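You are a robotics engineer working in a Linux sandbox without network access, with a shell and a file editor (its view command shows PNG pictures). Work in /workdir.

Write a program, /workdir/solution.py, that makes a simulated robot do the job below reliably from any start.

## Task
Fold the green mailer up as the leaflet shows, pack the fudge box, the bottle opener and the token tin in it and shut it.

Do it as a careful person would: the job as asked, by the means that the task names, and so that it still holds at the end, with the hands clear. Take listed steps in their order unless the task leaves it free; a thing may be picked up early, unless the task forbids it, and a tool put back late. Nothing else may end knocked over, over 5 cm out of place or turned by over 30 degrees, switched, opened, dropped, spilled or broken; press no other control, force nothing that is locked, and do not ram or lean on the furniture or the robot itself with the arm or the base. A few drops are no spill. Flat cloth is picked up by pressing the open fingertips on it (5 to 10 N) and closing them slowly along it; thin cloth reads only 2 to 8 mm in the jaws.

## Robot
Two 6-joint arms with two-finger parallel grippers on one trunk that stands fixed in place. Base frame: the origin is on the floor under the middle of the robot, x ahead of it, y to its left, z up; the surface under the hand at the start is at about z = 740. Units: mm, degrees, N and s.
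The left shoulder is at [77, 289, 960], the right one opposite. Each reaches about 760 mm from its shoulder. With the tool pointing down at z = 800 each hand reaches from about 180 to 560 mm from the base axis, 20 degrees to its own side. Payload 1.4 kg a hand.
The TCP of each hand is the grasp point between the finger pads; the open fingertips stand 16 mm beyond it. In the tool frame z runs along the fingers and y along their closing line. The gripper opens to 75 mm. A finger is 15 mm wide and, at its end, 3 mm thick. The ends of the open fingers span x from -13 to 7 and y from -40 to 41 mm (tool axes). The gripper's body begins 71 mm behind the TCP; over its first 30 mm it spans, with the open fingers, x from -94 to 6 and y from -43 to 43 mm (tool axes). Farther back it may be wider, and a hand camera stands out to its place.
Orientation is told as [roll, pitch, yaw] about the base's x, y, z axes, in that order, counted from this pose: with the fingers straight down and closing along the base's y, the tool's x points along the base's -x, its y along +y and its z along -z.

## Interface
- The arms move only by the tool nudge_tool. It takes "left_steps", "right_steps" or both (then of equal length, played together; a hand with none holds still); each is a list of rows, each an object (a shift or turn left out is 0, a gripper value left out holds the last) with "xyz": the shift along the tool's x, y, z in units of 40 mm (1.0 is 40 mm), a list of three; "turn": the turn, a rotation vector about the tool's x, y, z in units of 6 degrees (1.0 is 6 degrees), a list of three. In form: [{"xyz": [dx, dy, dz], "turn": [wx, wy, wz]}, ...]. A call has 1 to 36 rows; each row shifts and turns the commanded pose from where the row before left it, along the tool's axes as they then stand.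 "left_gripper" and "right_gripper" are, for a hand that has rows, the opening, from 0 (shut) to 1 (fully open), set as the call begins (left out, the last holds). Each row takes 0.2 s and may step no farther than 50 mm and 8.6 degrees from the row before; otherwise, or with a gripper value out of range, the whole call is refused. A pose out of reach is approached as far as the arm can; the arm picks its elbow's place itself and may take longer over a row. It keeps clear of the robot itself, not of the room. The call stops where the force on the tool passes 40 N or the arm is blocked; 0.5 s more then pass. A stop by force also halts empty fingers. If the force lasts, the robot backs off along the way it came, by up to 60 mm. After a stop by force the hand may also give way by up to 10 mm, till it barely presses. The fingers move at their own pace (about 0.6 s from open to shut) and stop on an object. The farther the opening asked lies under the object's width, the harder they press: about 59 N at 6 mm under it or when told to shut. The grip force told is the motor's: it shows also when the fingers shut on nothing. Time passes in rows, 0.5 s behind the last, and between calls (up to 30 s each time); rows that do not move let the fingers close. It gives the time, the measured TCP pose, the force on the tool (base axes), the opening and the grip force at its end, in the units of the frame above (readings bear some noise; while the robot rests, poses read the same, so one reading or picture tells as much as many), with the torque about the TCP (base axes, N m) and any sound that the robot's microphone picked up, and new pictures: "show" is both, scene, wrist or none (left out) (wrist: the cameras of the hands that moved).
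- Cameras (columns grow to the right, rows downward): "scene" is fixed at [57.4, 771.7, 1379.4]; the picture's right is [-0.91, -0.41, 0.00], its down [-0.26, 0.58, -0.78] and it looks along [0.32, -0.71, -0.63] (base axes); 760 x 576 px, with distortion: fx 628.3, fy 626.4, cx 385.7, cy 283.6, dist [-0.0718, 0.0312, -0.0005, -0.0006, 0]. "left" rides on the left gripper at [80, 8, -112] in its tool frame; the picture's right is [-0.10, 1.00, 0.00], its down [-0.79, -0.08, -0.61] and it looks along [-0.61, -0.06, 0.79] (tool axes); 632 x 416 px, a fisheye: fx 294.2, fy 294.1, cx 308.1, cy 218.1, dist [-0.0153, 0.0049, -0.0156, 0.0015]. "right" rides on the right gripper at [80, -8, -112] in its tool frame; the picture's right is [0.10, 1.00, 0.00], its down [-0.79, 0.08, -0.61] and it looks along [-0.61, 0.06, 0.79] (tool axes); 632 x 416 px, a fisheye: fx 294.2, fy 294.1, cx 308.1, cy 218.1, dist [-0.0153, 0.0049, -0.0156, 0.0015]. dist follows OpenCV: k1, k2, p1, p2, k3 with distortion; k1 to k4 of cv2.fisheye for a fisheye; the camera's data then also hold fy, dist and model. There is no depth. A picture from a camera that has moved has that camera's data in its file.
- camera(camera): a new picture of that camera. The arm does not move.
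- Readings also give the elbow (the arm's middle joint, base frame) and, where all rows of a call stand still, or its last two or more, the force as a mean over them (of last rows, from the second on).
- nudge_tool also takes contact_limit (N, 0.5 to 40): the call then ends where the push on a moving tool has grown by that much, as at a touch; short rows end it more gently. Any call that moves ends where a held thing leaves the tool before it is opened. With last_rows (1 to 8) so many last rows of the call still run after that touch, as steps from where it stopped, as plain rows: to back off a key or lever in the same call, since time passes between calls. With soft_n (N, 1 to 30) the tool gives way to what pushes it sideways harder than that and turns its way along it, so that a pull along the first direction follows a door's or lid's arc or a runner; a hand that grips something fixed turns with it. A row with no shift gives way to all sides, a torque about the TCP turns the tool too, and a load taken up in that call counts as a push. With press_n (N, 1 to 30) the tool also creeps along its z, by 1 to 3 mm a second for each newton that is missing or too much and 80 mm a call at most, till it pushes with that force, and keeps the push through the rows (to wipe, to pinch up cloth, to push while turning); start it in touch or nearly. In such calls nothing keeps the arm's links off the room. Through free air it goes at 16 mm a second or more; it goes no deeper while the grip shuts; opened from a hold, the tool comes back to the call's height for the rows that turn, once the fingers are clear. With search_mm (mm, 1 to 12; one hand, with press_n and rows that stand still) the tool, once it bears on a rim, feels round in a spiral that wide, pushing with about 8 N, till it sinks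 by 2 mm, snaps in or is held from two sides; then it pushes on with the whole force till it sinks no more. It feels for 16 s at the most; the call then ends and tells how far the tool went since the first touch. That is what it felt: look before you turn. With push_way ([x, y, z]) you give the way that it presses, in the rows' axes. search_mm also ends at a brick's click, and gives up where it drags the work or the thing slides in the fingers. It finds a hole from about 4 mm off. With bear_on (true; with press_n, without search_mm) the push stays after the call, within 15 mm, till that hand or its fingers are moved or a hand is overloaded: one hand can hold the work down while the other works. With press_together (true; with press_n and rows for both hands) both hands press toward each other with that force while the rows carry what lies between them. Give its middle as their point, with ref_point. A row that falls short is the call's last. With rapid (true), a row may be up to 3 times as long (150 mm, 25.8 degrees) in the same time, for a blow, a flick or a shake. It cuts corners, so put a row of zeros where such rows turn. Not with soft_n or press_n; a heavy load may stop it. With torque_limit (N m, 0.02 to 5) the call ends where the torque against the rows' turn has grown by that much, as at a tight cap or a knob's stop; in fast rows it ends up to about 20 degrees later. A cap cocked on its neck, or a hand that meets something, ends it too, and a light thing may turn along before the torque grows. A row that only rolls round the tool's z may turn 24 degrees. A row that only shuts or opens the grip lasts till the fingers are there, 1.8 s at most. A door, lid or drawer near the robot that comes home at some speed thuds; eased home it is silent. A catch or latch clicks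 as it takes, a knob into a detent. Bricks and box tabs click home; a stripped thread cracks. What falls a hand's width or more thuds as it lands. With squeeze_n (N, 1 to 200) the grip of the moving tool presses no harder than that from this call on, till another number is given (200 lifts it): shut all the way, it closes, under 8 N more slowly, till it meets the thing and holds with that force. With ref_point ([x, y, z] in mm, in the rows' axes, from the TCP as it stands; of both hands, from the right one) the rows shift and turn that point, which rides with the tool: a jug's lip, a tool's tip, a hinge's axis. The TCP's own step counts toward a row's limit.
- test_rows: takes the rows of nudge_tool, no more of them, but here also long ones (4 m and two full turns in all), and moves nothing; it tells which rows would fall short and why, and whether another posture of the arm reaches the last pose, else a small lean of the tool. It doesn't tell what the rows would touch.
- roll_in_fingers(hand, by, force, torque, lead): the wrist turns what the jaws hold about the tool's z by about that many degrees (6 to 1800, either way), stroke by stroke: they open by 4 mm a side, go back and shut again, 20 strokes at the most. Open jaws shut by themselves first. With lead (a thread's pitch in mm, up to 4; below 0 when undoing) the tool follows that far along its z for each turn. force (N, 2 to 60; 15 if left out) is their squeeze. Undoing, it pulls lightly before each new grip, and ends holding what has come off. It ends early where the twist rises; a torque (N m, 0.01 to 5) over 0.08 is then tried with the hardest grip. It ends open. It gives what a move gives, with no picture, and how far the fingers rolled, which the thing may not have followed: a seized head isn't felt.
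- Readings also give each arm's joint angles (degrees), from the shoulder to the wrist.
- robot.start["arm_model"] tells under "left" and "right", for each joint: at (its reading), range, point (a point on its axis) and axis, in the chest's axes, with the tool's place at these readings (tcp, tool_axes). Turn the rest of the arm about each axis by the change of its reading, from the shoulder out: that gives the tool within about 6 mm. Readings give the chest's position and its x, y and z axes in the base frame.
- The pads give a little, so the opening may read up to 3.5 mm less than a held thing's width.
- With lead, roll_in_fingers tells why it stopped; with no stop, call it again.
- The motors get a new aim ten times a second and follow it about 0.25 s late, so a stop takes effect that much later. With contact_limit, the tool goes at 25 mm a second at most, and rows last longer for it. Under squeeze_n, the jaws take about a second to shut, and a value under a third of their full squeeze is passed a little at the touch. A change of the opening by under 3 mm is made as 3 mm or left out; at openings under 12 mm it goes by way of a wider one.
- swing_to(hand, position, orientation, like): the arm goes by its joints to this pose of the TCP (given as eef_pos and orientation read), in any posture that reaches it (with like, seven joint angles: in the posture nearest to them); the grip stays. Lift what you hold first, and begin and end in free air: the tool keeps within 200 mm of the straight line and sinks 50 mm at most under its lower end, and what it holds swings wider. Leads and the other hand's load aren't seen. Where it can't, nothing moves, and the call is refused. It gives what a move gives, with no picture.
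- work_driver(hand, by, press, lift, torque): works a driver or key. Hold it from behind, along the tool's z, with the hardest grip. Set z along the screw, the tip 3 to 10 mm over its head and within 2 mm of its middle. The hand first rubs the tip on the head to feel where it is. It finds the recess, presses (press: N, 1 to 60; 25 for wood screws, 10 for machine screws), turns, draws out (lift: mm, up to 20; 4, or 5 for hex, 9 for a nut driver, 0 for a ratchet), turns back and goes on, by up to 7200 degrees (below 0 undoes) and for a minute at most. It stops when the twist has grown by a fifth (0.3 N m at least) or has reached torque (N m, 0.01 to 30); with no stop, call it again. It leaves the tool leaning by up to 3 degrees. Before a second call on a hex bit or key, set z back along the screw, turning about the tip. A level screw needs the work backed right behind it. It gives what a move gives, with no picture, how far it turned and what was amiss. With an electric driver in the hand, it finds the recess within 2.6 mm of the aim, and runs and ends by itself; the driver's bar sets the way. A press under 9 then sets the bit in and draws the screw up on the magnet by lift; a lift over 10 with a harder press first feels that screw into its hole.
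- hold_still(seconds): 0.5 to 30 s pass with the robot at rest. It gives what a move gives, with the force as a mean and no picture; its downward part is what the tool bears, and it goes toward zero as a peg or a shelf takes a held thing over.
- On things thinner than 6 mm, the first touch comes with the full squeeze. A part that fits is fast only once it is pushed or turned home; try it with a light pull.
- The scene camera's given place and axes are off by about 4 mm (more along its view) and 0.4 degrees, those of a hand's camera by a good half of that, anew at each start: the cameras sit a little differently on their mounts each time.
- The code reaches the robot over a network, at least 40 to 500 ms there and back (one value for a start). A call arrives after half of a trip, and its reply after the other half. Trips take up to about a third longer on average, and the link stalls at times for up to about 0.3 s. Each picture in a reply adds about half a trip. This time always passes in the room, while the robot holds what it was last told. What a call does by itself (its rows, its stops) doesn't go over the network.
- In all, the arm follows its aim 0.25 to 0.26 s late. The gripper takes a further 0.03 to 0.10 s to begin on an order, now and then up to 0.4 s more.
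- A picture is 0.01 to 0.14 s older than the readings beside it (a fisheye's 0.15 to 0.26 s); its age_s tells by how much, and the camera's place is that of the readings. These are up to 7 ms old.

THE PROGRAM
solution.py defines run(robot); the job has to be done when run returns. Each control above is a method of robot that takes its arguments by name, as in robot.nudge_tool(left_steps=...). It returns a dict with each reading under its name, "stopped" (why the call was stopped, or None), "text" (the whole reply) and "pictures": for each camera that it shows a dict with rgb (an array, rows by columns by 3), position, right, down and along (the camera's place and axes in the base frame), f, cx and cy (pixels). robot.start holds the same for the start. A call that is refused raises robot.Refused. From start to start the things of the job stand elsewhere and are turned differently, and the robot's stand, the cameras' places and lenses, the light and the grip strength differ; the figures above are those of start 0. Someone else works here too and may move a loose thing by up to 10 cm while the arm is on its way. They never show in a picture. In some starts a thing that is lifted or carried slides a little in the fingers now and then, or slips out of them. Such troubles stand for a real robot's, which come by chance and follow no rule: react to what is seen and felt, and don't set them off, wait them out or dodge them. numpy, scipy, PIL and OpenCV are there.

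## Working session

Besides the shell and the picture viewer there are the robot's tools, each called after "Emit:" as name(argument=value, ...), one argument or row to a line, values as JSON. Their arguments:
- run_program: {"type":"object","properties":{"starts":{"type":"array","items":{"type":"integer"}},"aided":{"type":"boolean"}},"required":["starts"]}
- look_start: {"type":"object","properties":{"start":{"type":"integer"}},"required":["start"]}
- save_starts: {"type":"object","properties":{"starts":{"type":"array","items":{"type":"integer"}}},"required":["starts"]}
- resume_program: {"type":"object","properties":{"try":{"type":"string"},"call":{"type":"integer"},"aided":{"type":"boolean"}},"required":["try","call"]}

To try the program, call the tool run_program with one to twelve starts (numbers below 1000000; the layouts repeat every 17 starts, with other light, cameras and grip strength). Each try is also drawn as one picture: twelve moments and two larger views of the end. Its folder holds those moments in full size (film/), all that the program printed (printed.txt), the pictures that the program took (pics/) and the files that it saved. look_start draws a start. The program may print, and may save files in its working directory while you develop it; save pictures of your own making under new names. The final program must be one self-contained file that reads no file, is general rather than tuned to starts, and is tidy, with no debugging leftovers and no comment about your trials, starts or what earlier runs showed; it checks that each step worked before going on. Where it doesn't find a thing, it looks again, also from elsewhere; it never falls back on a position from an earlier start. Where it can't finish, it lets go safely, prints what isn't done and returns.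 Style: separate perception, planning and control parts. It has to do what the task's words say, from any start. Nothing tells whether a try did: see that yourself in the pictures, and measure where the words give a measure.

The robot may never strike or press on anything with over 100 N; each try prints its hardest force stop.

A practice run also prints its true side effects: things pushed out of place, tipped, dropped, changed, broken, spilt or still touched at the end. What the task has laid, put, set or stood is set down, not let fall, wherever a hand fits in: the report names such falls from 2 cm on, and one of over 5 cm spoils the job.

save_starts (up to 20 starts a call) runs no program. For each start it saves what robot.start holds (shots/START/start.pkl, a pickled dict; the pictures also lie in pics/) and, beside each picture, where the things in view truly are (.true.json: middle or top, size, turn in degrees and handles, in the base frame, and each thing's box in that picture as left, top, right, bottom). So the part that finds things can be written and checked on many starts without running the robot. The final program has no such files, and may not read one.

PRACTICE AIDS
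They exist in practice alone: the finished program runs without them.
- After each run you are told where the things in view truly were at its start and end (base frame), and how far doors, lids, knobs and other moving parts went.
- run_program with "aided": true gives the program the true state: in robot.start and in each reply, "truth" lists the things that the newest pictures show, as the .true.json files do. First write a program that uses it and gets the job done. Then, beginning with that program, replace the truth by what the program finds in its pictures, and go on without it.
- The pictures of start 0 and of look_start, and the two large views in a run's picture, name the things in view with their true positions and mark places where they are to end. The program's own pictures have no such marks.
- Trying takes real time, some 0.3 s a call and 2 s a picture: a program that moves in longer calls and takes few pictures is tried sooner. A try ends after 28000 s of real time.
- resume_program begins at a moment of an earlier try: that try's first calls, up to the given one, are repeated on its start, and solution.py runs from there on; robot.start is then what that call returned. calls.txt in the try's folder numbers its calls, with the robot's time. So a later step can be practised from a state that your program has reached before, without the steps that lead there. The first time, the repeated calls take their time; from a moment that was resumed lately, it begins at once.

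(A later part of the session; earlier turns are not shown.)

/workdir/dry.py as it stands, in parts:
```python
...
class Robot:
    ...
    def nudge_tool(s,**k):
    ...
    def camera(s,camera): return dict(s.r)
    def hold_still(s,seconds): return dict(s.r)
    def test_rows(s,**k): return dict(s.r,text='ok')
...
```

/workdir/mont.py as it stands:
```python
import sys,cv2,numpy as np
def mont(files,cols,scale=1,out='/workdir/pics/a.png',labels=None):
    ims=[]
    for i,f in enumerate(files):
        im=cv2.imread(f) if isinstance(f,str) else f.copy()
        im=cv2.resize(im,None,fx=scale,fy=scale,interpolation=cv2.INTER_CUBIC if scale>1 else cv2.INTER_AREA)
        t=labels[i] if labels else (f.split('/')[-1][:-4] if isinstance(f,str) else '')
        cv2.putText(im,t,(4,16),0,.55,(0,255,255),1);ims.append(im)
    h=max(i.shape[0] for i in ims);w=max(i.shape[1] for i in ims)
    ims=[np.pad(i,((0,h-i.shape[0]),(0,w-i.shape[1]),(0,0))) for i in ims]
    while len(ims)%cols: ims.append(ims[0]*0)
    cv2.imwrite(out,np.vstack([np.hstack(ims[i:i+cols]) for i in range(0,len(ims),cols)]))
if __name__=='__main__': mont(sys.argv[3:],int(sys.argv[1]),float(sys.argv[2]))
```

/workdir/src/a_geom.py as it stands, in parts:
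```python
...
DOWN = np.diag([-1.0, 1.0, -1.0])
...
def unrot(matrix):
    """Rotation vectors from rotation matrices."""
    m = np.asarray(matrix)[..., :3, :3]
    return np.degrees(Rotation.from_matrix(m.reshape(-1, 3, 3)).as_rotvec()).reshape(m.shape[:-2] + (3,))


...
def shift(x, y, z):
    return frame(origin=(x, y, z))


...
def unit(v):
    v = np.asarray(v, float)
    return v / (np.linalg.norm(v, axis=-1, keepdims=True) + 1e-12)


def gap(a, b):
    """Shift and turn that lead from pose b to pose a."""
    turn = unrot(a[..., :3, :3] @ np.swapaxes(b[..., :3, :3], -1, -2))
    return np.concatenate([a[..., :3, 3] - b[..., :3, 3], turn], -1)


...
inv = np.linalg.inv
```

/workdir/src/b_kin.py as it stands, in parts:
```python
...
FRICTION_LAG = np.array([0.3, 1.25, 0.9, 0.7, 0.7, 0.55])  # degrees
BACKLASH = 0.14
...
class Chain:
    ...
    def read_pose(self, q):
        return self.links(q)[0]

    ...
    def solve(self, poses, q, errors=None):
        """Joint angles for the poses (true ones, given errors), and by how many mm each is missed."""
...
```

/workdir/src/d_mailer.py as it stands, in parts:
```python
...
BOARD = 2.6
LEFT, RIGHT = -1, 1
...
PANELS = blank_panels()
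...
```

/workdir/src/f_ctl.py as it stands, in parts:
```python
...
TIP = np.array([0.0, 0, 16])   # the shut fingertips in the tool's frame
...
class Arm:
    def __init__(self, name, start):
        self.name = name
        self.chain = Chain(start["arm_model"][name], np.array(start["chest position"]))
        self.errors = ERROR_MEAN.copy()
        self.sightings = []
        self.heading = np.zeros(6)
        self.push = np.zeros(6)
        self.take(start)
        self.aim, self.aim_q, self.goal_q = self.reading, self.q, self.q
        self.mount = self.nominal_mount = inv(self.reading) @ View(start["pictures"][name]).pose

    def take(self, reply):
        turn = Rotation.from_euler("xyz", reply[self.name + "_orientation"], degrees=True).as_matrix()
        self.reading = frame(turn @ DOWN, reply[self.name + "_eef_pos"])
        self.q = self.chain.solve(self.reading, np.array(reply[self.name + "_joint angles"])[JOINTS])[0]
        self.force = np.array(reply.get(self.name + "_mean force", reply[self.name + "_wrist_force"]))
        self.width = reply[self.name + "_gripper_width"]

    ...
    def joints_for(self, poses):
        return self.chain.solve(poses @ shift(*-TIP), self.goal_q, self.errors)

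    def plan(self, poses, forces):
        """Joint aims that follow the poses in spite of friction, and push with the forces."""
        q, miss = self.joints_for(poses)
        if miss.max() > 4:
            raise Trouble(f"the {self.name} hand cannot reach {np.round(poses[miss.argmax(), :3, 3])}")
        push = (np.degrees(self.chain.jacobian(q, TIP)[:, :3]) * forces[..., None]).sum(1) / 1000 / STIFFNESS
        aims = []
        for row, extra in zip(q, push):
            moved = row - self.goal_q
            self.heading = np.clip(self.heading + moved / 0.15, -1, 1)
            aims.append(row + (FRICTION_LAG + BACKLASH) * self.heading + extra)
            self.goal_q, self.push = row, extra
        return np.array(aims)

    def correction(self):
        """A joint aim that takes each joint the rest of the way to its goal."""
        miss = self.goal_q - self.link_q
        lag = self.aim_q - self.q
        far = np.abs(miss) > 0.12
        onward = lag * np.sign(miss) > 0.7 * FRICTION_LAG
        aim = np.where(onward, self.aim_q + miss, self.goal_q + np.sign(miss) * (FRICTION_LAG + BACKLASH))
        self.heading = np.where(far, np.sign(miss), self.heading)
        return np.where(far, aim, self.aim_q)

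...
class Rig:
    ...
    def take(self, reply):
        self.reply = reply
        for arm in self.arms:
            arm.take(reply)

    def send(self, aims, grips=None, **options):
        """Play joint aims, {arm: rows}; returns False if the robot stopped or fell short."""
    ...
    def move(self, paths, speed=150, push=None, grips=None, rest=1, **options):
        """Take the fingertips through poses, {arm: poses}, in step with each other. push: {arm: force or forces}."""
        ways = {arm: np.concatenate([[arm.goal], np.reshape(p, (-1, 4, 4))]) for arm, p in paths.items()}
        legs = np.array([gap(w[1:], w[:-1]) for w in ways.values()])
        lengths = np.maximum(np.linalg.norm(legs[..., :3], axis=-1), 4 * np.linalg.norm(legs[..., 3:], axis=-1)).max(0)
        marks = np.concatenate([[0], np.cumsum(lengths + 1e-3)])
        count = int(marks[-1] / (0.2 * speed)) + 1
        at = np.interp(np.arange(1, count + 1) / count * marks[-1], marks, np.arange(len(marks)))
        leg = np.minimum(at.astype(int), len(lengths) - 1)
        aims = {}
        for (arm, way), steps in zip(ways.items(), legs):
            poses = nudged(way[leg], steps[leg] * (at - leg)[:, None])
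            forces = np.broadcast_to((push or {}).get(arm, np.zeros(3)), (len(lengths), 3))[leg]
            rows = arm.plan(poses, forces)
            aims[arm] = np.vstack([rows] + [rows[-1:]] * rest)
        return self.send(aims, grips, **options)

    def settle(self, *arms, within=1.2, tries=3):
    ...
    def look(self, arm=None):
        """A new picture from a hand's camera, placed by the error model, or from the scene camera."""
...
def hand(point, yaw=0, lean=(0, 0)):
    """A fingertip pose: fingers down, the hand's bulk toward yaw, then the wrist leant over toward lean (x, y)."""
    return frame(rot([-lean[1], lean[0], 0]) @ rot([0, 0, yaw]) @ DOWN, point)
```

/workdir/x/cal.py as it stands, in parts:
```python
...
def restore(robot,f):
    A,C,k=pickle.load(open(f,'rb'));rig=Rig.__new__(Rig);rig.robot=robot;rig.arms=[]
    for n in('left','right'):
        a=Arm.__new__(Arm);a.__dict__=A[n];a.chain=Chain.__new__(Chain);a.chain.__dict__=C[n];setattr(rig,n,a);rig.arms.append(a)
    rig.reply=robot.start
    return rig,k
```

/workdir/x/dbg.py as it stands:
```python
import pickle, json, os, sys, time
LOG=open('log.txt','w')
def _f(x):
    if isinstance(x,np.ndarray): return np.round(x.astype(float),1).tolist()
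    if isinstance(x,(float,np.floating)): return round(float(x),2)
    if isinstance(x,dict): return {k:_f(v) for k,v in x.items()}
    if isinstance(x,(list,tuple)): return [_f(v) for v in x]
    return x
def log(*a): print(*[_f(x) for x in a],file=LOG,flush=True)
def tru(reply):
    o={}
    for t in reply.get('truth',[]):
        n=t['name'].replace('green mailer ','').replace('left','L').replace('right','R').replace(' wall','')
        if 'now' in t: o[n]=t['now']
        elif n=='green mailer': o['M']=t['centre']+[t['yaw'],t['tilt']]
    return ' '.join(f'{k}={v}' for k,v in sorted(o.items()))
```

```bash
cd /workdir; cat $(./last)/log.txt | cut -c1-260; tail -3 $(./last)/calls.txt
```

```text
left pred err [2.6, 14.8, -6.6, 3.0, 3.7, -0.7] track [-1.0, 1.1, -2.4, 0.2, 0.2, 0.4] 0.08 1
left pred err [-0.9, -0.8, -0.6, -0.1, 0.1, -0.3] track [-3.0, 0.1, -4.4, 0.3, 0.6, -0.2] 0.75 2
left pred err [-0.7, -1.9, 1.9, -0.5, 0.2, 0.1] track [-0.8, 1.4, -1.4, 0.4, 0.1, -0.0] 0.74 3
left pred err [0.8, 2.3, -1.9, 0.2, 0.2, -0.3] track [-0.6, 1.0, -1.5, 0.2, 0.3, 0.0] 1.23 4
left pred err [-1.1, -0.6, -0.2, -0.2, 0.0, 0.1] track [0.4, 1.2, -3.4, 0.3, 0.4, -0.1] 1.39 4
left pred err [-0.5, -1.4, -0.1, -0.1, 0.3, -0.2] track [-2.7, -0.4, -2.7, -0.1, 0.3, -0.4] 1.78 4
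left pred err [0.3, -0.7, 0.4, -0.1, -0.0, 0.1] track [-1.6, 0.1, -0.9, 0.2, 0.3, -0.3] 1.81 5
left pred err [0.6, 0.1, 0.7, 0.1, 0.1, -0.0] track [-1.7, 0.0, -0.9, 0.2, 0.4, -0.1] 1.84 6
[0.0, 0.7, 0.8, 4.4, -0.7, -0.5, 21.7, 4.3, -0.8, 0.2, -1.4, -0.0, -0.0, -0.1, 1.1, 0.0, -0.2, 0.1, 0.0, 0.0, 0.5, 0.4] [3.1, 0.1, 0.2]
right pred err [-0.2, 6.4, 7.7, 2.2, -2.9, -0.2] track [-1.5, -2.2, -2.6, -0.4, 0.2, -0.2] 0.04 1
right pred err [-1.0, -0.9, -0.9, -0.1, 0.3, 0.2] track [-2.3, 0.1, -1.7, -0.0, 0.5, 0.5] 0.71 1
right pred err [-0.7, 0.1, 2.1, 0.6, -0.1, -0.3] track [-1.2, -0.6, -3.5, -0.2, 0.4, 0.2] 1.21 2
right pred err [0.0, 0.3, -0.5, -0.2, -0.0, 0.1] track [-0.8, -0.9, -0.6, -0.2, 0.3, -0.1] 1.22 2
right pred err [-0.5, -1.4, 0.2, 0.1, 0.1, -0.1] track [-1.1, -2.3, -3.6, -0.3, 0.3, 0.0] 1.43 2
right pred err [0.2, 0.6, 2.6, -0.3, 0.2, 0.5] track [-0.9, -1.1, -3.0, 0.2, 0.5, 0.1] 2.5 3
right pred err [-0.5, 1.1, 0.2, -0.0, 0.0, -0.2] track [-1.0, -1.4, -2.6, -0.2, 0.2, 0.2] 2.56 4
right pred err [-0.1, 0.0, 0.3, -0.1, 0.1, -0.1] track [-3.0, 1.6, -1.0, -0.1, 0.3, 0.5] 2.66 5
[-0.2, 0.6, -0.1, -3.1, -0.4, 0.0, -11.6, 0.2, 4.4, 0.2, -1.0, -0.2, 0.2, 0.2, 0.5, -0.3, -0.1, 0.0, 0.1, 0.0, 0.4, 0.6] [1.1, -1.1, -0.4]
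SAVED 81.3
track [-0.7, 0.1, -2.2, 0.1, 0.7, -0.1]
  settle [0.3, -0.0, -3.3, -0.1, 0.3, 0.2]
  settle [-0.1, 1.4, 1.0, 0.3, 0.0, -0.0]
  settle [-2.6, 1.1, -1.9, 0.1, 0.4, 0.1]
track [-0.3, -0.6, -0.9, 0.1, -0.1, 0.1]
  settle [-1.5, 1.1, -1.2, 0.2, 0.2, 0.4]
  settle [-0.3, -0.0, -0.0, -0.1, 0.2, -0.2]
  settle [-0.3, -0.0, -0.0, -0.1, 0.2, -0.2]
track [-1.8, -1.1, -0.1, 0.1, -0.0, -0.3]
  settle [0.8, -0.1, -0.3, 0.4, 0.1, 0.4]
  settle [-3.3, 2.1, -5.0, 0.5, 0.7, 0.3]
  settle [0.9, -1.3, -0.2, -0.2, -0.2, -0.2]
track [-2.7, -0.3, -1.9, 0.2, -0.0, -0.1]
  settle [0.7, -1.8, 2.0, -0.1, 0.1, 0.0]
  settle [-2.2, 1.2, -4.0, 0.4, 0.7, 0.2]
  settle [0.4, -0.3, 0.0, 0.0, -0.3, -0.3]
8 [-50.5, -1.6, 6.5] [1.0, 0.5, 2.4]
5 [-49.9, -1.1, 5.8] [-0.6, 1.2, 4.1]
2.6 [-49.9, -1.1, 5.6] [-0.9, 1.7, 4.8]
4 [-49.6, -1.3, 4.6] [-1.6, 1.9, 9.0] [0.2, 3.0, 1.4, -0.5, 1.1, 0.0] [0.0, 1.3, 0.8, 0.5, 0.7, -0.2] L back ear=0.0 L front ear=0.0 L inner=-0.0 L lid wing=0.0 L outer=0.0 L top=-0.0 M=[448.0, 7.0, 741.0, -94.0, 0] R inner=-0.0 R outer=0.0 back=0.0 front=0.0 
8 [-49.2, -1.1, 3.7] [0.5, 1.0, 14.2] [0.1, 4.2, 2.1, 0.2, 1.8, -0.1] [0.0, 2.6, 1.6, 0.9, 1.4, -0.3] L back ear=0.0 L front ear=0.0 L inner=-0.0 L lid wing=0.0 L outer=0.0 L top=-0.0 M=[448.0, 7.0, 741.0, -94.0, 0] R inner=-0.0 R outer=0.0 back=0.0 front=0.0 
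12 [-49.3, -1.1, 2.5] [-0.1, 0.9, 19.0] [0.1, 5.3, 2.9, 0.8, 2.5, -0.3] [0.0, 3.9, 2.4, 1.4, 2.1, -0.5] L back ear=0.0 L front ear=0.0 L inner=-0.0 L lid wing=0.0 L outer=0.0 L top=-0.0 M=[448.0, 7.0, 741.0, -94.0, 0] R inner=-0.0 R outer=0.0 back=0.0 front=0.
16 [-47.6, -2.8, 1.2] [0.3, 1.2, 23.1] [-0.0, 6.5, 3.5, 1.4, 3.2, -0.5] [0.0, 5.2, 3.2, 1.8, 2.8, -0.7] L back ear=0.0 L front ear=0.0 L inner=-0.0 L lid wing=0.0 L outer=0.0 L top=-0.0 M=[448.0, 7.0, 741.0, -94.0, 0] R inner=-0.0 R outer=0.0 back=0.0 front=0.
20 [-47.8, -4.3, -0.5] [-1.5, 2.0, 26.5] [-0.1, 7.6, 4.3, 1.8, 4.0, -0.8] [0.0, 6.5, 4.0, 2.3, 3.5, -0.8] L back ear=0.0 L front ear=0.0 L inner=-0.0 L lid wing=0.0 L outer=0.0 L top=-0.0 M=[448.0, 7.0, 741.0, -94.0, 0] R inner=-0.0 R outer=0.0 back=0.0 front=
['stopped', 'text', 'taken', 'truth', 'pictures']
true tip [-51.8, -0.3, 5.7]
61 118.5 s nudge_tool
62 120.2 s nudge_tool
63 120.6 s camera
```

```bash
cd /workdir; grep -n "81\.[0-9] s" runs/005_start16/calls.txt; python3 - <<'E'
s=open('src/f_ctl.py').read()
s=s.replace("""        self.push = np.zeros(6)
""","""        self.push = np.zeros(6)
        self.lags = np.array([-FRICTION_LAG, FRICTION_LAG])
        self.run_up = np.zeros(6)
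""")
s=s.replace("""            aims.append(row + (FRICTION_LAG + BACKLASH) * self.heading + extra)
""","""            self.run_up = np.where(moved * self.run_up >= 0, self.run_up + moved, moved)
            aims.append(row + self.lead(self.heading) + extra)
""")
s=s.replace("""    def correction(self):""","""    def lead(self, heading):
        \"\"\"How far the aim has to run ahead of joints that move this way.\"\"\"
        return self.lags.mean(0) + heading * ((self.lags[1] - self.lags[0]) / 2 + BACKLASH)

    def learn_lags(self):
        \"\"\"After a free move, note how far each joint that ran a good way stayed behind its aim.\"\"\"
        for way, sign in enumerate((-1, 1)):
            lag = sign * np.clip(sign * (self.aim_q - self.q), 0.3 * FRICTION_LAG, 1.7 * FRICTION_LAG)
            self.lags[way] += np.where(sign * self.run_up > 3, 0.25 * (lag - self.lags[way]), 0)

    def correction(self):""")
s=s.replace("""        far = np.abs(miss) > 0.12
        onward = lag * np.sign(miss) > 0.7 * FRICTION_LAG
        aim = np.where(onward, self.aim_q + miss, self.goal_q + np.sign(miss) * (FRICTION_LAG + BACKLASH))""","""        far = np.abs(miss) > 0.15
        onward = lag * np.sign(miss) > 0.6 * FRICTION_LAG
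        aim = np.where(onward, self.aim_q + 0.8 * miss, self.goal_q + self.lead(0.8 * np.sign(miss)))""")
s=s.replace("""        return self.send(aims, grips, **options)
""","""        done = self.send(aims, grips, **options)
        if done and rest >= 2 and not push:
            for arm in aims:
                arm.learn_lags()
        return done
""")
open('src/f_ctl.py','w').write(s)
s=open('x/cal.py').read()
s=s.replace("    rig.reply=robot.start\n","    rig.reply=robot.start\n    for a in rig.arms:\n        if not hasattr(a,'lags'): a.lags=np.array([-FRICTION_LAG,FRICTION_LAG]);a.run_up=np.zeros(6)\n")
s+='''
def probe(rig,arm,poses):
    q,m=arm.joints_for(np.array(poses));P=arm.chain.read_pose(q);st=inv(np.concatenate([[arm.aim],P[:-1]]))@P
    t=rig.robot.test_rows(**{arm.name+'_steps':[{"xyz":(s[:3,3]/40).tolist(),"turn":(unrot(s)/6).tolist()} for s in st]})['text']
    return t,m.max()
def arc(name,a,rho,along=0,off=0):
    _,c,w,_=PANELS[name];w=np.array([*w,0.]);u=np.array([abs(w[1]),abs(w[0]),0.]);z=np.array([0,0,1.]);a=np.radians(a)
    return np.array([*c,BOARD/2])+u*along+rho*(w*np.cos(a)+z*np.sin(a))+off*(w*np.sin(a)-z*np.cos(a))
'''
open('x/cal.py','w').write(s)
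E
cat > x/e4.py <<'E'
def run(robot):
    rig,k=restore(robot,'/workdir/runs/005_start16/cal.pkl');M=k['M'];L,R=rig.arms;Q=M[:3,:3]
    def st(t,arm=R): log(t,(inv(M)@arm.pose)[:3,3],'F',Q.T@arm.force,tru(rig.reply))
    rig.move({L:M@hand([-70,0,30],90,(-30,-15))},rest=2)
    rig.move({L:M@hand([-70,0,4],90,(-30,-15))},push={L:np.array([0,0,-8])},speed=60)
    for yaw,lean in[(90,(15,-15)),(90,(35,-15)),(90,(0,-30)),(180,(15,-15)),(135,(15,-15)),(30,(15,-25))]:
        t,m=probe(rig,R,[M@hand([x,0,40],yaw,lean) for x in range(200,-60,-10)]);log(yaw,lean,m,t[:230])
    rig.look()
    o=(90,(15,-5))
    rig.move({R:[M@hand([250,0,60],*o),M@hand([248,0,10],*o)]},rest=2);st('above')
    rig.move({R:M@hand([246,0,1],*o)},push={R:np.array([0,0,-2])},speed=40);st('down')
    rig.move({R:M@hand([231,0,1],*o)},push={R:Q@[-3,0,-2]},speed=30);st('in');rig.look(R)
    nm=('inner',RIGHT)
    for a in(10,25):
        rig.move({R:M@hand(arc(nm,a,62),*o)},push={R:Q@[-3,0,0]},speed=30);st(a)
    rig.look(R)
    for p in([205,0,30],[180,0,30],[150,0,35],[120,0,40],[102,0,45]):
        rig.move({R:M@hand(p,90,(30,-10))},speed=50);st(p)
    rig.look()
    rig.move({R:M@hand([200,0,70],90,(30,-10))},speed=60);st('back')
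    rig.move({R:M@hand([260,0,70],90,(30,-10))},speed=60);st('back')
    rig.take(robot.hold_still(seconds=3));st('wait');rig.look()
    o=(30,(10,-15))
    rig.move({R:[M@hand([200,-150,80],*o),M@hand([70,-150,40],*o),M@hand([70,-140,0],*o)]},rest=2);st('above')
    rig.move({R:M@hand([70,-124,0],*o)},push={R:Q@[0,3,0]},speed=30);st('in');rig.look(R)
    for a in(10,25):
        rig.move({R:M@hand(arc('front',a,64,70),*o)},push={R:Q@[0,3,0]},speed=30);st(a)
    o=(30,(10,-30))
    for a in(45,70,90):
        rig.move({R:M@hand(arc('front',a,45,70,4),*o)},speed=50);st(a)
    rig.look()
    rig.move({R:M@hand([70,-140,45],*o)},speed=50);st('back')
    rig.take(robot.hold_still(seconds=3));st('wait');rig.look(R)
    for a in(30,60,90,110,130):
        rig.move({R:M@hand(arc('front',a,48,70,5),*o)},speed=50);st(a)
    rig.move({R:[M@hand([70,-70,70],*o),M@hand([70,-130,80],*o)]},speed=50);st('back')
    rig.take(robot.hold_still(seconds=3));st('wait');rig.look(R);rig.look()
E
./mk e4
```

```text
35:35 81.3 s nudge_tool
dry ok 28 calls 52 s
```

Emit:
resume_program(
  try="005_start16",
  call=35,
  aided=true,
)

```text
start 16: the program ran to its end; ended at 156 s after 47 calls; force stops 0; side effects: invite box is still touched; picture: runs/006_start16/film.png
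truly, at the start (base frame, mm): green mailer middle [448.0, 8.0, 741.0], turned -94.0 degrees; fudge box middle [599.0, 433.0, 748.0], turned 173.0 degrees; green mailer inside top [452.0, 7.0, 743.0], turned -94.0 degrees; bottle opener middle [699.0, -274.0, 748.0], turned -14.0 degrees; token tin middle [587.0, -212.0, 748.0], turned 62.0 degrees; green mailer left front ear middle [367.0, 134.0, 741.0], turned to -0.0 degrees (shut 90.0, open 0.0); green mailer front wall middle [358.0, 13.0, 741.0], turned to -0.0 degrees (shut 90.0, open 0.0); green mailer left outer wall middle [456.0, 137.0, 741.0], turned to -0.0 degrees (shut 90.0, open 0.0); green mailer left wall top middle [459.0, 172.0, 741.0], turned to 0.0 degrees (shut 90.0, open 0.0); green mailer right front ear middle [351.0, -108.0, 741.0], turned to -0.0 degrees (shut 90.0, open 0.0); green mailer left inner wall middle [461.0, 206.0, 741.0], turned to 0.0 degrees (shut 90.0, open 0.0); green mailer left back ear middle [545.0, 123.0, 741.0], turned to 0.0 degrees (shut 90.0, open 0.0); green mailer right outer wall middle [440.0, -122.0, 741.0], turned to -0.0 degrees (shut 90.0, open 0.0); green mailer back wall middle [538.0, 2.0, 741.0], turned to -0.0 degrees (shut 90.0, open 0.0); green mailer right wall top middle [437.0, -157.0, 741.0], turned to 0.0 degrees (shut 90.0, open 0.0); green mailer right inner wall middle [435.0, -191.0, 741.0], turned to 0.0 degrees (shut 90.0, open 0.0)
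truly, at the end (base frame, mm): green mailer middle [453.0, 5.0, 741.0], turned -92.0 degrees; fudge box middle [599.0, 433.0, 748.0], turned 173.0 degrees; green mailer inside top [457.0, 4.0, 743.0], turned -92.0 degrees; bottle opener middle [699.0, -274.0, 748.0], turned -14.0 degrees; token tin middle [587.0, -212.0, 748.0], turned 62.0 degrees; green mailer left outer wall middle [457.0, 135.0, 741.0], turned to 0.0 degrees (shut 90.0, open 0.0); green mailer left wall top middle [458.0, 169.0, 742.0], turned to -0.0 degrees (shut 90.0, open 0.0); green mailer left front ear middle [368.0, 129.0, 742.0], turned to 0.1 degrees (shut 90.0, open 0.0); green mailer left back ear middle [546.0, 123.0, 742.0], turned to 0.0 degrees (shut 90.0, open 0.0); green mailer front wall middle [363.0, 8.0, 742.0], turned to 1.2 degrees (shut 90.0, open 0.0); green mailer left inner wall middle [459.0, 204.0, 742.0], turned to -0.0 degrees (shut 90.0, open 0.0); green mailer right front ear middle [360.0, -114.0, 742.0], turned to 0.0 degrees (shut 90.0, open 0.0); green mailer back wall middle [543.0, 2.0, 742.0], turned to 0.0 degrees (shut 90.0, open 0.0); green mailer right outer wall middle [448.0, -125.0, 742.0], turned to 0.0 degrees (shut 90.0, open 0.0); green mailer right wall top middle [447.0, -160.0, 742.0], turned to 0.2 degrees (shut 90.0, open 0.0); green mailer left lid wing middle [637.0, 109.0, 742.0], turned to 0.0 degrees (shut 90.0, open 0.0)
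truly, parts that move: green mailer left front ear turns from 90 (shut) to 0 (open) degrees: -0 at the start, -0 to 0.1 on the way, 0.1 at the end; green mailer front wall turns from 90 (shut) to 0 (open) degrees: -0 at the start, -0 to 1.3 on the way, 1.2 at the end; green mailer left outer wall turns from 90 (shut) to 0 (open) degrees: -0 at the start, -0 to -0 on the way, 0 at the end; green mailer left wall top turns from 90 (shut) to 0 (open) degrees: 0 at the start, 0 to 0 on the way, -0 at the end; green mailer right front ear turns from 90 (shut) to 0 (open) degrees: -0 at the start, -0 to -0 on the way, 0 at the end; green mailer left inner wall turns from 90 (shut) to 0 (open) degrees: 0 at the start, 0 to 0 on the way, -0 at the end; green mailer left back ear turns from 90 (shut) to 0 (open) degrees: 0 at the start, 0 to 0 on the way, 0 at the end; green mailer right outer wall turns from 90 (shut) to 0 (open) degrees: -0 at the start, -0 to 6.4 on the way, 0 at the end
```

```bash
cd /workdir; cat $(./last)/log.txt | cut -c1-300 | sed -E 's/[LR] [a-z ]+=-?0\.0 //g'
```

```text
90 [15, -15] 0.01 every row is in reach
90 [35, -15] 0.01 every row is in reach
90 [0, -30] 0.0 every row is in reach
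180 [15, -15] 0.0 right hand would fall short: row 26 (row 26: the arm would meet the other arm; short by 5.0 mm and 0.0 degrees; no clear posture reaches the last pose from here; it does with the tool turned by [11.0, 9.0, 5.0] degrees about the b
135 [15, -15] 0.0 every row is in reach
30 [15, -25] 0.01 every row is in reach
above [248.4, -3.3, 6.6] F [0.2, 0.8, 1.7] M=[448.0, 7.0, 741.0, -94.0, 0] R outer=0.1 back=0.0 front=0.0
down [248.4, -3.0, 2.3] F [3.3, 0.7, 7.9] M=[448.0, 7.0, 741.0, -94.0, 0] R outer=0.1 back=0.0 front=0.0
in [231.1, -1.2, 1.6] F [4.2, -4.5, 4.4] M=[448.0, 7.0, 741.0, -94.0, 0] R outer=0.1 back=0.0 front=0.0
10 [230.0, -1.3, 10.9] F [3.3, -0.8, -3.5] M=[448.0, 7.0, 741.0, -94.0, 0] R inner=1.4 R outer=3.1 R top=1.7 back=0.0 front=0.0
25 [227.7, -1.0, 25.8] F [4.6, -0.4, -2.7] M=[448.0, 7.0, 741.0, -94.0, 0] R inner=4.8 R outer=6.4 R top=5.3 back=0.0 front=0.0
[205, 0, 30] [206.3, -2.1, 27.1] F [-0.5, 5.0, -2.5] M=[448.0, 7.0, 741.0, -94.0, 0] R inner=0.4 R top=0.2 front=0.0
[180, 0, 30] [181.6, -1.5, 28.6] F [0.5, -3.2, 1.2] M=[448.0, 7.0, 741.0, -94.0, 0] R inner=0.4 R top=0.2 front=0.0
[150, 0, 35] [150.9, 1.3, 34.2] F [1.6, -2.8, -0.7] M=[448.0, 7.0, 741.0, -94.0, 0] R inner=0.4 R top=0.2 front=0.0
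[120, 0, 40] [121.4, -0.7, 37.6] F [2.8, -5.9, 1.7] M=[448.0, 7.0, 741.0, -94.0, 0] R inner=0.4 R top=0.2 front=0.0
[102, 0, 45] [102.8, -0.2, 44.0] F [1.9, -5.8, 2.3] M=[448.0, 7.0, 741.0, -94.0, 0] R inner=0.4 R top=0.2 front=0.0
back [202.0, -0.2, 68.2] F [-0.6, 1.9, -1.8] M=[448.0, 7.0, 741.0, -94.0, 0] R inner=0.4 R top=0.2 back=0.0 front=0.0
back [261.4, -2.1, 67.6] F [-1.7, -7.3, 0.4] M=[448.0, 7.0, 741.0, -94.0, 0] R inner=0.4 R top=0.2 back=0.0 front=0.0
wait [261.7, -1.9, 67.7] F [-1.4, -6.3, 0.6] M=[448.0, 7.0, 741.0, -94.0, 0] R inner=0.4 R top=0.2 back=0.0 front=0.0
above [71.5, -141.8, -3.9] F [2.1, -3.0, 2.0] M=[449.0, 6.0, 741.0, -94.0, 0] R inner=0.4 R top=0.2 back=0.0 front=0.0
in [72.7, -121.7, 0.2] F [3.1, -5.5, 3.4] L front ear=0.1 M=[452.0, 6.0, 741.0, -92.0, 0] R inner=0.4 R top=0.2 back=-0.0 front=0.1
10 [67.1, -108.2, 18.9] F [-0.5, -0.8, -3.6] L front ear=0.1 M=[452.0, 5.0, 741.0, -92.0, 0] R inner=0.4 R top=0.2 back=-0.0 front=1.3
25 [68.8, -104.5, 33.4] F [-0.0, -1.1, -3.7] L front ear=0.1 M=[452.0, 5.0, 741.0, -92.0, 0] R inner=0.4 R top=0.2 back=-0.0 front=1.3
45 [72.8, -94.9, 30.3] F [0.1, 1.5, 2.4] L front ear=0.1 M=[452.0, 5.0, 741.0, -92.0, 0] R inner=0.4 R top=0.2 back=-0.0 front=1.3
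70 [69.1, -76.2, 44.9] F [-0.5, -1.7, -3.3] L front ear=0.1 M=[452.0, 5.0, 741.0, -92.0, 0] R inner=0.4 R top=0.2 back=-0.0 front=1.3
90 [70.1, -64.3, 45.2] F [4.0, -4.8, 1.5] L front ear=0.1 M=[452.0, 5.0, 741.0, -92.0, 0] R inner=0.4 R top=0.2 back=-0.0 front=1.3
back [71.1, -139.7, 44.2] F [-3.0, 3.6, -1.9] L front ear=0.1 M=[453.0, 5.0, 741.0, -92.0, 0] R top=0.2 back=-0.0 front=1.2
wait [71.2, -139.9, 44.5] F [-2.5, 3.6, -2.3] L front ear=0.1 M=[453.0, 5.0, 741.0, -92.0, 0] R top=0.2 back=-0.0 front=1.2
30 [71.1, -105.3, 18.2] F [1.8, -3.3, 3.2] L front ear=0.1 M=[453.0, 5.0, 741.0, -92.0, 0] R inner=0.4 R top=0.2 back=0.0 front=1.2
60 [69.2, -87.8, 40.1] F [0.2, -1.2, -3.8] L front ear=0.1 M=[453.0, 5.0, 741.0, -92.0, 0] R inner=0.4 R top=0.2 back=0.0 front=1.2
90 [69.3, -64.5, 48.7] F [2.9, -3.6, 2.1] L front ear=0.1 M=[453.0, 5.0, 741.0, -92.0, 0] R inner=0.4 R top=0.2 back=0.0 front=1.2
110 [70.9, -48.4, 47.3] F [2.7, -5.0, 2.5] L front ear=0.1 M=[453.0, 5.0, 741.0, -92.0, 0] R inner=0.4 R top=0.2 back=0.0 front=1.2
130 [70.9, -34.5, 40.0] F [1.9, -5.2, 2.9] L front ear=0.1 M=[453.0, 5.0, 741.0, -92.0, 0] R inner=0.4 R top=0.2 back=0.0 front=1.2
back [70.9, -129.9, 79.0] F [-2.4, 4.1, -1.9] L front ear=0.1 M=[453.0, 5.0, 741.0, -92.0, 0] R top=0.2 back=0.0 front=1.2
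wait [71.4, -130.5, 78.8] F [-2.6, 3.8, -2.0] L front ear=0.1 M=[453.0, 5.0, 741.0, -92.0, 0] R top=0.2 back=0.0 front=1.2
```

```bash
cd /workdir; cd $(./last)/pics; ls *.png | tr '\n' ' '; python3 - <<'E'
import glob,cv2,sys
sys.path.insert(0,'/workdir')
from mont import mont
f=sorted(glob.glob('*_right.png'))[-6:]
print(f)
mont([cv2.imread(x)[60:300,150:470] for x in f[:6]],3,1.6,labels=f)
E
```

```text
057_scene.png 062_right.png 065_right.png 073_scene.png 078_scene.png 082_right.png 089_scene.png 092_right.png 102_right.png 103_scene.png ['062_right.png', '065_right.png', '082_right.png', '092_right.png', '102_right.png']
```

View /workdir/pics/a.png

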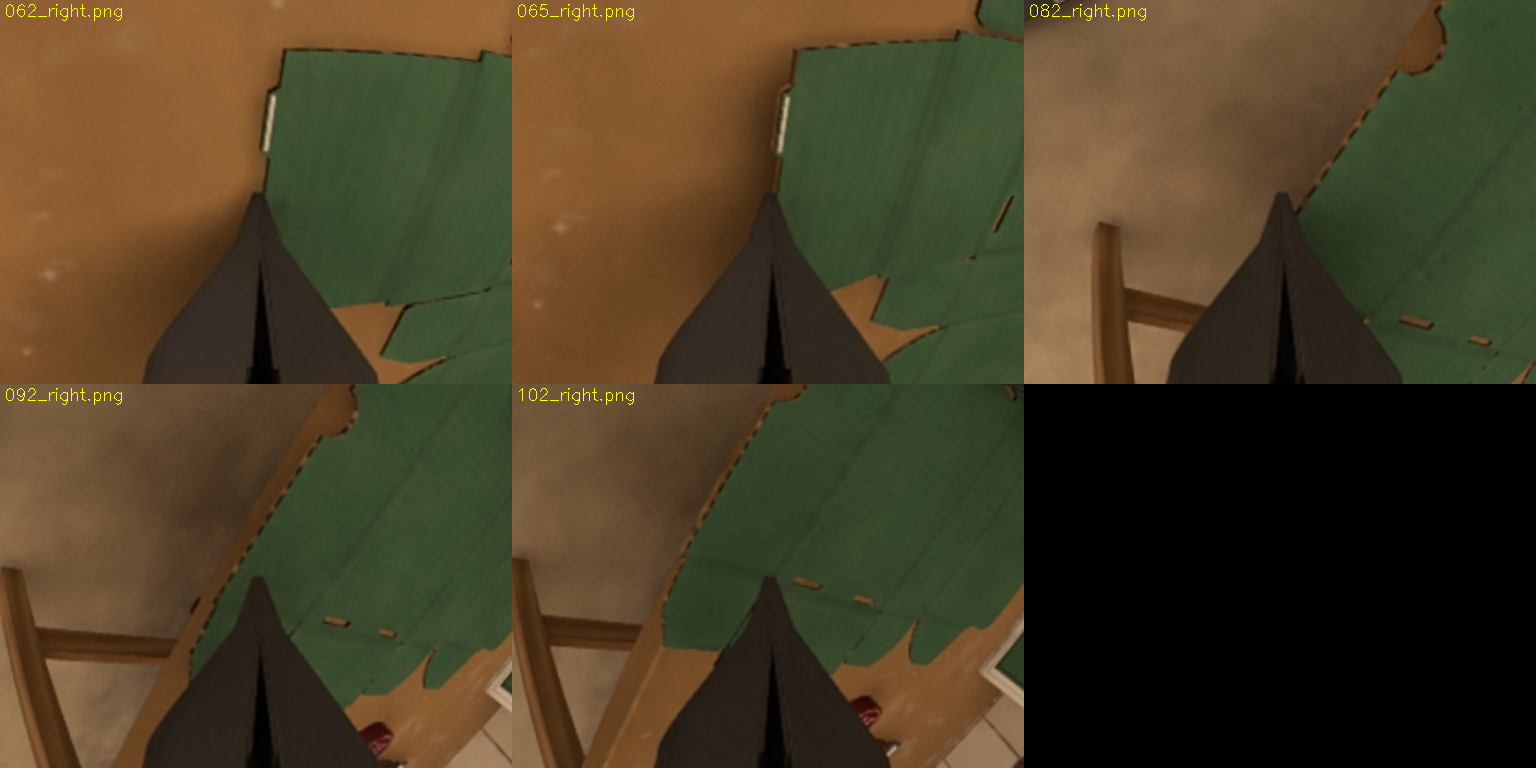

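```bash
cd /workdir; cat >> x/cal.py <<'E'
def ang(rig,n):
    for t in rig.reply.get('truth',[]):
        if t['name']=='green mailer '+n: return t['now']
E
python3 - <<'E'
s=open('/workdir/x/dbg.py').read()
s=s.replace("if 'now' in t: o[n]=t['now']","if 'now' in t: o[n]=t['now'] if abs(t['now'])>.25 else None")
s=s.replace("for k,v in sorted(o.items()))","for k,v in sorted(o.items()) if v is not None)")
open('/workdir/x/dbg.py','w').write(s)
E
cat > x/e5.py <<'E'
def run(robot):
    rig,k=restore(robot,'/workdir/runs/005_start16/cal.pkl');M=k['M'];L,R=rig.arms;Q=M[:3,:3]
    def st(t,arm=R): log(t,(inv(M)@arm.pose)[:3,3],'F',Q.T@arm.force,tru(rig.reply))
    o=(180,(0,-15));ol=(50,(-16,-19))
    rig.move({L:M@hand([-60,10,30],*ol),R:M@hand([70,-150,50],*o)},grips={L:75},rest=2)
    rig.move({L:M@hand([-60,10,4],*ol),R:M@hand([70,-138,0],*o)},push={L:np.array([0,0,-10])},speed=60)
    rig.look();rig.look(L)
    def rad(n,a,f): return Q@(f*unit(arc(n,a,0)-arc(n,a,1)))
    rig.move({R:M@hand([70,-125,-1],*o)},push={R:Q@[0,4,0]},speed=40);st('in')
    A=[10,20,30,40,50]
    rig.move({R:[M@hand(arc('front',a,66,70,2),*o) for a in A]},push={R:np.array([rad('front',a,4) for a in A])},speed=50);st('lift')
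    rig.move({R:M@hand([70,-145,50],*o)},speed=80);st('release')
    o=(180,(0,-35))
    for top in(90,120,150):
        a0=ang(rig,'front wall') or 0
        rig.move({R:[M@hand([70,-145,6],*o),M@hand([70,-115,5],*o)]+[M@hand(arc('front',a,50,70,5),*o) for a in np.arange(max(a0,20),top+1,10)]},speed=90);st(top)
        if top==90:
            rig.take(robot.hold_still(seconds=2));st('held')
        rig.move({R:[M@hand(arc('front',a,50,70,5),*o) for a in np.arange(top,89,-15)]+[M@hand([70,-145,60],*o)]},speed=90);st('release')
        if top==90:
            rig.take(robot.hold_still(seconds=3));st('wait')
    o=(90,(15,-5));nm=('inner',RIGHT)
    rig.move({R:[M@hand([200,-160,90],135,(15,-15)),M@hand([250,0,60],*o),M@hand([245,0,2],*o)]},speed=200);st('above')
    rig.move({R:M@hand([231,0,0],*o)},push={R:Q@[-4,0,-1]},speed=40);st('in')
    P=[[230,0,12],[226,0,28],[217,0,48],[203,0,68]]
    rig.move({R:[M@hand(p,*o) for p in P]},push={R:np.array([rad(nm,a,4) for a in(5,15,30,45)])},speed=50);st('lift')
    rig.move({R:M@hand([175,0,55],90,(35,-5))},push={R:Q@[-2,0,-2]},speed=50);st('under')
    rig.move({R:M@hand([140,0,45],90,(35,-5))},speed=50);st('fwd')
    rig.move({R:M@hand([105,0,45],90,(35,-5))},speed=50);st('fwd');rig.look()
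    rig.move({R:M@hand([250,0,60],90,(35,-5))},speed=120);st('release');rig.look()
E
./mk e5
```

```text
dry ok 18 calls 44 s
```

Emit:
resume_program(
  try="005_start16",
  call=35,
  aided=true,
)

```text
start 16: the program ran to its end; ended at 131 s after 24 calls; force stops 0; side effects: invite box is still touched; invite box left side is still touched; picture: runs/007_start16/film.png
truly, at the start (base frame, mm): green mailer middle [448.0, 8.0, 741.0], turned -94.0 degrees; fudge box middle [599.0, 433.0, 748.0], turned 173.0 degrees; green mailer inside top [452.0, 7.0, 743.0], turned -94.0 degrees; bottle opener middle [699.0, -274.0, 748.0], turned -14.0 degrees; token tin middle [587.0, -212.0, 748.0], turned 62.0 degrees; green mailer left front ear middle [367.0, 134.0, 741.0], turned to -0.0 degrees (shut 90.0, open 0.0); green mailer front wall middle [358.0, 13.0, 741.0], turned to -0.0 degrees (shut 90.0, open 0.0); green mailer left outer wall middle [456.0, 137.0, 741.0], turned to -0.0 degrees (shut 90.0, open 0.0); green mailer left wall top middle [459.0, 172.0, 741.0], turned to 0.0 degrees (shut 90.0, open 0.0); green mailer right front ear middle [351.0, -108.0, 741.0], turned to -0.0 degrees (shut 90.0, open 0.0); green mailer left inner wall middle [461.0, 206.0, 741.0], turned to 0.0 degrees (shut 90.0, open 0.0); green mailer left back ear middle [545.0, 123.0, 741.0], turned to 0.0 degrees (shut 90.0, open 0.0); green mailer right outer wall middle [440.0, -122.0, 741.0], turned to -0.0 degrees (shut 90.0, open 0.0); green mailer back wall middle [538.0, 2.0, 741.0], turned to -0.0 degrees (shut 90.0, open 0.0); green mailer right wall top middle [437.0, -157.0, 741.0], turned to 0.0 degrees (shut 90.0, open 0.0);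 green mailer right inner wall middle [435.0, -191.0, 741.0], turned to 0.0 degrees (shut 90.0, open 0.0)
truly, at the end (base frame, mm): green mailer middle [451.0, 7.0, 741.0], turned -93.0 degrees; fudge box middle [599.0, 433.0, 748.0], turned 173.0 degrees; green mailer inside top [455.0, 6.0, 743.0], turned -93.0 degrees; bottle opener middle [699.0, -274.0, 748.0], turned -14.0 degrees; token tin middle [587.0, -212.0, 748.0], turned 62.0 degrees; green mailer left outer wall middle [458.0, 136.0, 741.0], turned to 0.0 degrees (shut 90.0, open 0.0); green mailer right inner wall middle [440.0, -192.0, 742.0], turned to -0.0 degrees (shut 90.0, open 0.0); green mailer left wall top middle [460.0, 171.0, 741.0], turned to 0.0 degrees (shut 90.0, open 0.0); green mailer left front ear middle [368.0, 132.0, 742.0], turned to 0.0 degrees (shut 90.0, open 0.0); green mailer front wall middle [360.0, 11.0, 742.0], turned to 0.1 degrees (shut 90.0, open 0.0); green mailer left back ear middle [546.0, 123.0, 742.0], turned to 0.1 degrees (shut 90.0, open 0.0); green mailer right wall top middle [442.0, -158.0, 742.0], turned to -0.0 degrees (shut 90.0, open 0.0); green mailer back wall middle [541.0, 2.0, 741.0], turned to 0.0 degrees (shut 90.0, open 0.0); green mailer left inner wall middle [461.0, 205.0, 742.0], turned to -0.0 degrees (shut 90.0, open 0.0); green mailer right outer wall middle [444.0, -123.0, 742.0], turned to 0.0 degrees (shut 90.0, open 0.0); green mailer right front ear middle [355.0, -110.0, 742.0], turned to -0.0 degrees (shut 90.0, open 0.0)
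truly, parts that move: green mailer left front ear turns from 90 (shut) to 0 (open) degrees: -0 at the start, -0 to -0 on the way, 0 at the end; green mailer front wall turns from 90 (shut) to 0 (open) degrees: -0 at the start, -0 to 0.1 on the way, 0.1 at the end; green mailer left outer wall turns from 90 (shut) to 0 (open) degrees: -0 at the start, -0 to -0 on the way, 0 at the end; green mailer left wall top turns from 90 (shut) to 0 (open) degrees: 0 at the start, 0 to 0 on the way, 0 at the end; green mailer right front ear turns from 90 (shut) to 0 (open) degrees: -0 at the start, -0 to -0 on the way, -0 at the end; green mailer left inner wall turns from 90 (shut) to 0 (open) degrees: 0 at the start, 0 to 0 on the way, -0 at the end; green mailer left back ear turns from 90 (shut) to 0 (open) degrees: 0 at the start, 0 to 0.1 on the way, 0.1 at the end; green mailer right outer wall turns from 90 (shut) to 0 (open) degrees: -0 at the start, -0 to -0 on the way, 0 at the end
```

```bash
cd /workdir; cat $(./last)/log.txt | cut -c1-300
```

```text
in [73.3, -121.2, 1.4] F [3.4, -5.0, 1.3] M=[450.0, 7.0, 741.0, -93.0, 0]
STOP None ['right hand out of reach, approached as far as the arm can: row 2 (row 2: the arm would meet the other arm; short by 8.0 mm and 1.0 degrees)']
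lift [69.9, -112.2, 13.3] F [-0.5, -0.7, -3.0] M=[450.0, 7.0, 741.0, -93.0, 0]
release [67.5, -137.5, 60.9] F [-3.8, 2.4, -2.1] M=[450.0, 7.0, 741.0, -93.0, 0]
STOP None ['right hand out of reach, approached as far as the arm can: row 11 (row 11: the arm would meet the other arm; short by 14.0 mm and 2.0 degrees)']
90 [65.9, -66.6, 61.9] F [2.0, -2.3, -2.6] M=[450.0, 7.0, 741.0, -93.0, 0]
held [66.9, -66.8, 61.8] F [1.9, -1.8, -1.9] M=[450.0, 7.0, 741.0, -93.0, 0]
STOP None ['right hand out of reach, approached as far as the arm can: row 1 (row 1: the arm would meet the other arm; short by 15.0 mm and 4.0 degrees)']
release [66.3, -66.9, 61.7] F [2.1, -2.0, -2.0] M=[450.0, 7.0, 741.0, -93.0, 0]
wait [66.3, -66.4, 61.9] F [2.0, -1.9, -1.5] M=[450.0, 7.0, 741.0, -93.0, 0]
STOP None ['right hand out of reach, approached as far as the arm can: row 11 (row 11: the arm would meet the other arm; short by 5.0 mm and 0.0 degrees)']
120 [64.4, -71.6, 52.9] F [1.0, -0.7, -2.8] M=[450.0, 7.0, 741.0, -93.0, 0]
STOP None ['right hand out of reach, approached as far as the arm can: row 1 (row 1: the arm would meet the other arm; short by 23.0 mm and 1.0 degrees)']
release [65.2, -72.4, 52.5] F [1.2, -1.0, -3.5] M=[450.0, 7.0, 741.0, -93.0, 0]
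STOP None ['right hand out of reach, approached as far as the arm can: row 11 (row 11: the arm would meet the other arm; short by 14.0 mm and 2.0 degrees)']
150 [63.5, -70.6, 59.7] F [1.1, -1.2, -2.6] M=[450.0, 7.0, 741.0, -93.0, 0]
STOP None ['right hand out of reach, approached as far as the arm can: row 1 (row 1: the arm would meet the other arm; short by 24.0 mm and 1.0 degrees)']
release [63.7, -71.0, 59.4] F [1.7, -1.4, -2.1] M=[450.0, 7.0, 741.0, -93.0, 0]
above [238.9, 0.4, 4.8] F [1.2, 1.1, 1.9] M=[450.0, 7.0, 741.0, -93.0, 0]
in [207.7, -1.2, 5.7] F [1.0, -6.2, 1.4] M=[450.0, 7.0, 741.0, -93.0, 0]
lift [188.0, -3.3, 67.5] F [0.3, -1.4, -3.5] M=[450.0, 7.0, 741.0, -93.0, 0]
under [166.7, -2.9, 56.1] F [-1.0, 0.1, 1.9] M=[450.0, 7.0, 741.0, -93.0, 0]
fwd [134.4, 0.2, 49.8] F [1.4, -5.7, 2.0] M=[450.0, 7.0, 741.0, -93.0, 0]
fwd [99.1, 2.2, 52.1] F [2.0, -7.0, 0.7] M=[451.0, 7.0, 741.0, -93.0, 0]
release [246.3, 1.6, 63.9] F [-1.3, -6.6, 0.9] M=[451.0, 7.0, 741.0, -93.0, 0]
```

```bash
cd /workdir; python3 - <<'E'
s=open('/workdir/x/e5.py').read()
s=s.replace("o=(180,(0,-15));ol=(50,(-16,-19))","o=(180,(22,-12));ol=(0,(-35,0))").replace("[-60,10,","[-50,0,").replace("o=(180,(0,-35))","o=(180,(22,-30))").replace("rig.look();rig.look(L)","rig.look()")
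s=s.replace("[70,","[45,").replace(",70,2)",",45,2)").replace(",70,5)",",45,5)").replace("135,(15,-15)","135,(25,-15)")
s+='''
    rig.move({L:hand([330,300,900],0),R:hand([330,-300,900],0)},speed=200,rest=2,grips={L:0})
    log('before swing',R.aim_q-R.q)
    P=R.aim@shift(0,10,0);rig.take(robot.swing_to(hand='right',position=P[:3,3].tolist(),orientation=Rotation.from_matrix(P[:3,:3]@DOWN).as_euler('xyz',degrees=True).tolist()))
    log('swing',rig.reply['t'],gap(R.reading,P),rig.reply['text'][-200:]);R.aim=P;R.aim_q=R.goal_q=R.chain.solve(P,R.q)[0]
    for d in(40,-40,40,-40):
        rig.move({R:shift(d,d,d*.5)@R.goal},rest=2);log(gap(R.pose,R.goal),R.aim_q-R.q)
    rng=np.random.default_rng(1);D=[];t0=time.time()
    def rows(a,P): return [{"xyz":(s[:3,3]/40).tolist(),"turn":(unrot(s)/6).tolist()} for s in inv(np.concatenate([[a.aim],P[:-1]]))@P]
    while len(D)<(3 if globals().get('DRY') else 220) and time.time()-t0<240:
        PP={}
        c=np.array([rng.uniform(280,470),rng.uniform(-40,40),0])
        for a,s in((L,1),(R,-1)):
            e=c+[rng.uniform(-60,60),-s*20,rng.uniform(760,860)];yaw=-s*rng.uniform(-60,130);lean=(rng.uniform(-40,10),s*rng.uniform(-10,40))
            PP[a]=np.array([hand(e+[0,s*d,0],yaw,lean) for d in np.linspace(175,0,36)])@shift(*-TIP)
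        if max(a.chain.solve(P,a.q)[1].max() for a,P in PP.items())>1: continue
        t=robot.test_rows(left_steps=rows(L,PP[L]),right_steps=rows(R,PP[R]))['text'];D.append((PP[L],PP[R],t))
    pickle.dump(D,open('col.pkl','wb'));log(len(D),time.time()-t0)
    for d in D[:3]: log(d[2])
'''
open('/workdir/x/e6.py','w').write(s)
s=open('dry.py').read()
s=s.replace("    def hold_still","    def swing_to(s,hand,position,orientation):\n        s.a[hand].aim=g['frame'](Rotation.from_euler('xyz',orientation,degrees=True).as_matrix()@g['DOWN'],position);return s.nudge_tool(**{hand+'_steps':[{}]})\n    def hold_still")
open('dry.py','w').write(s)
E
./mk e6
```

```text
dry ok 24 calls 56 s
```

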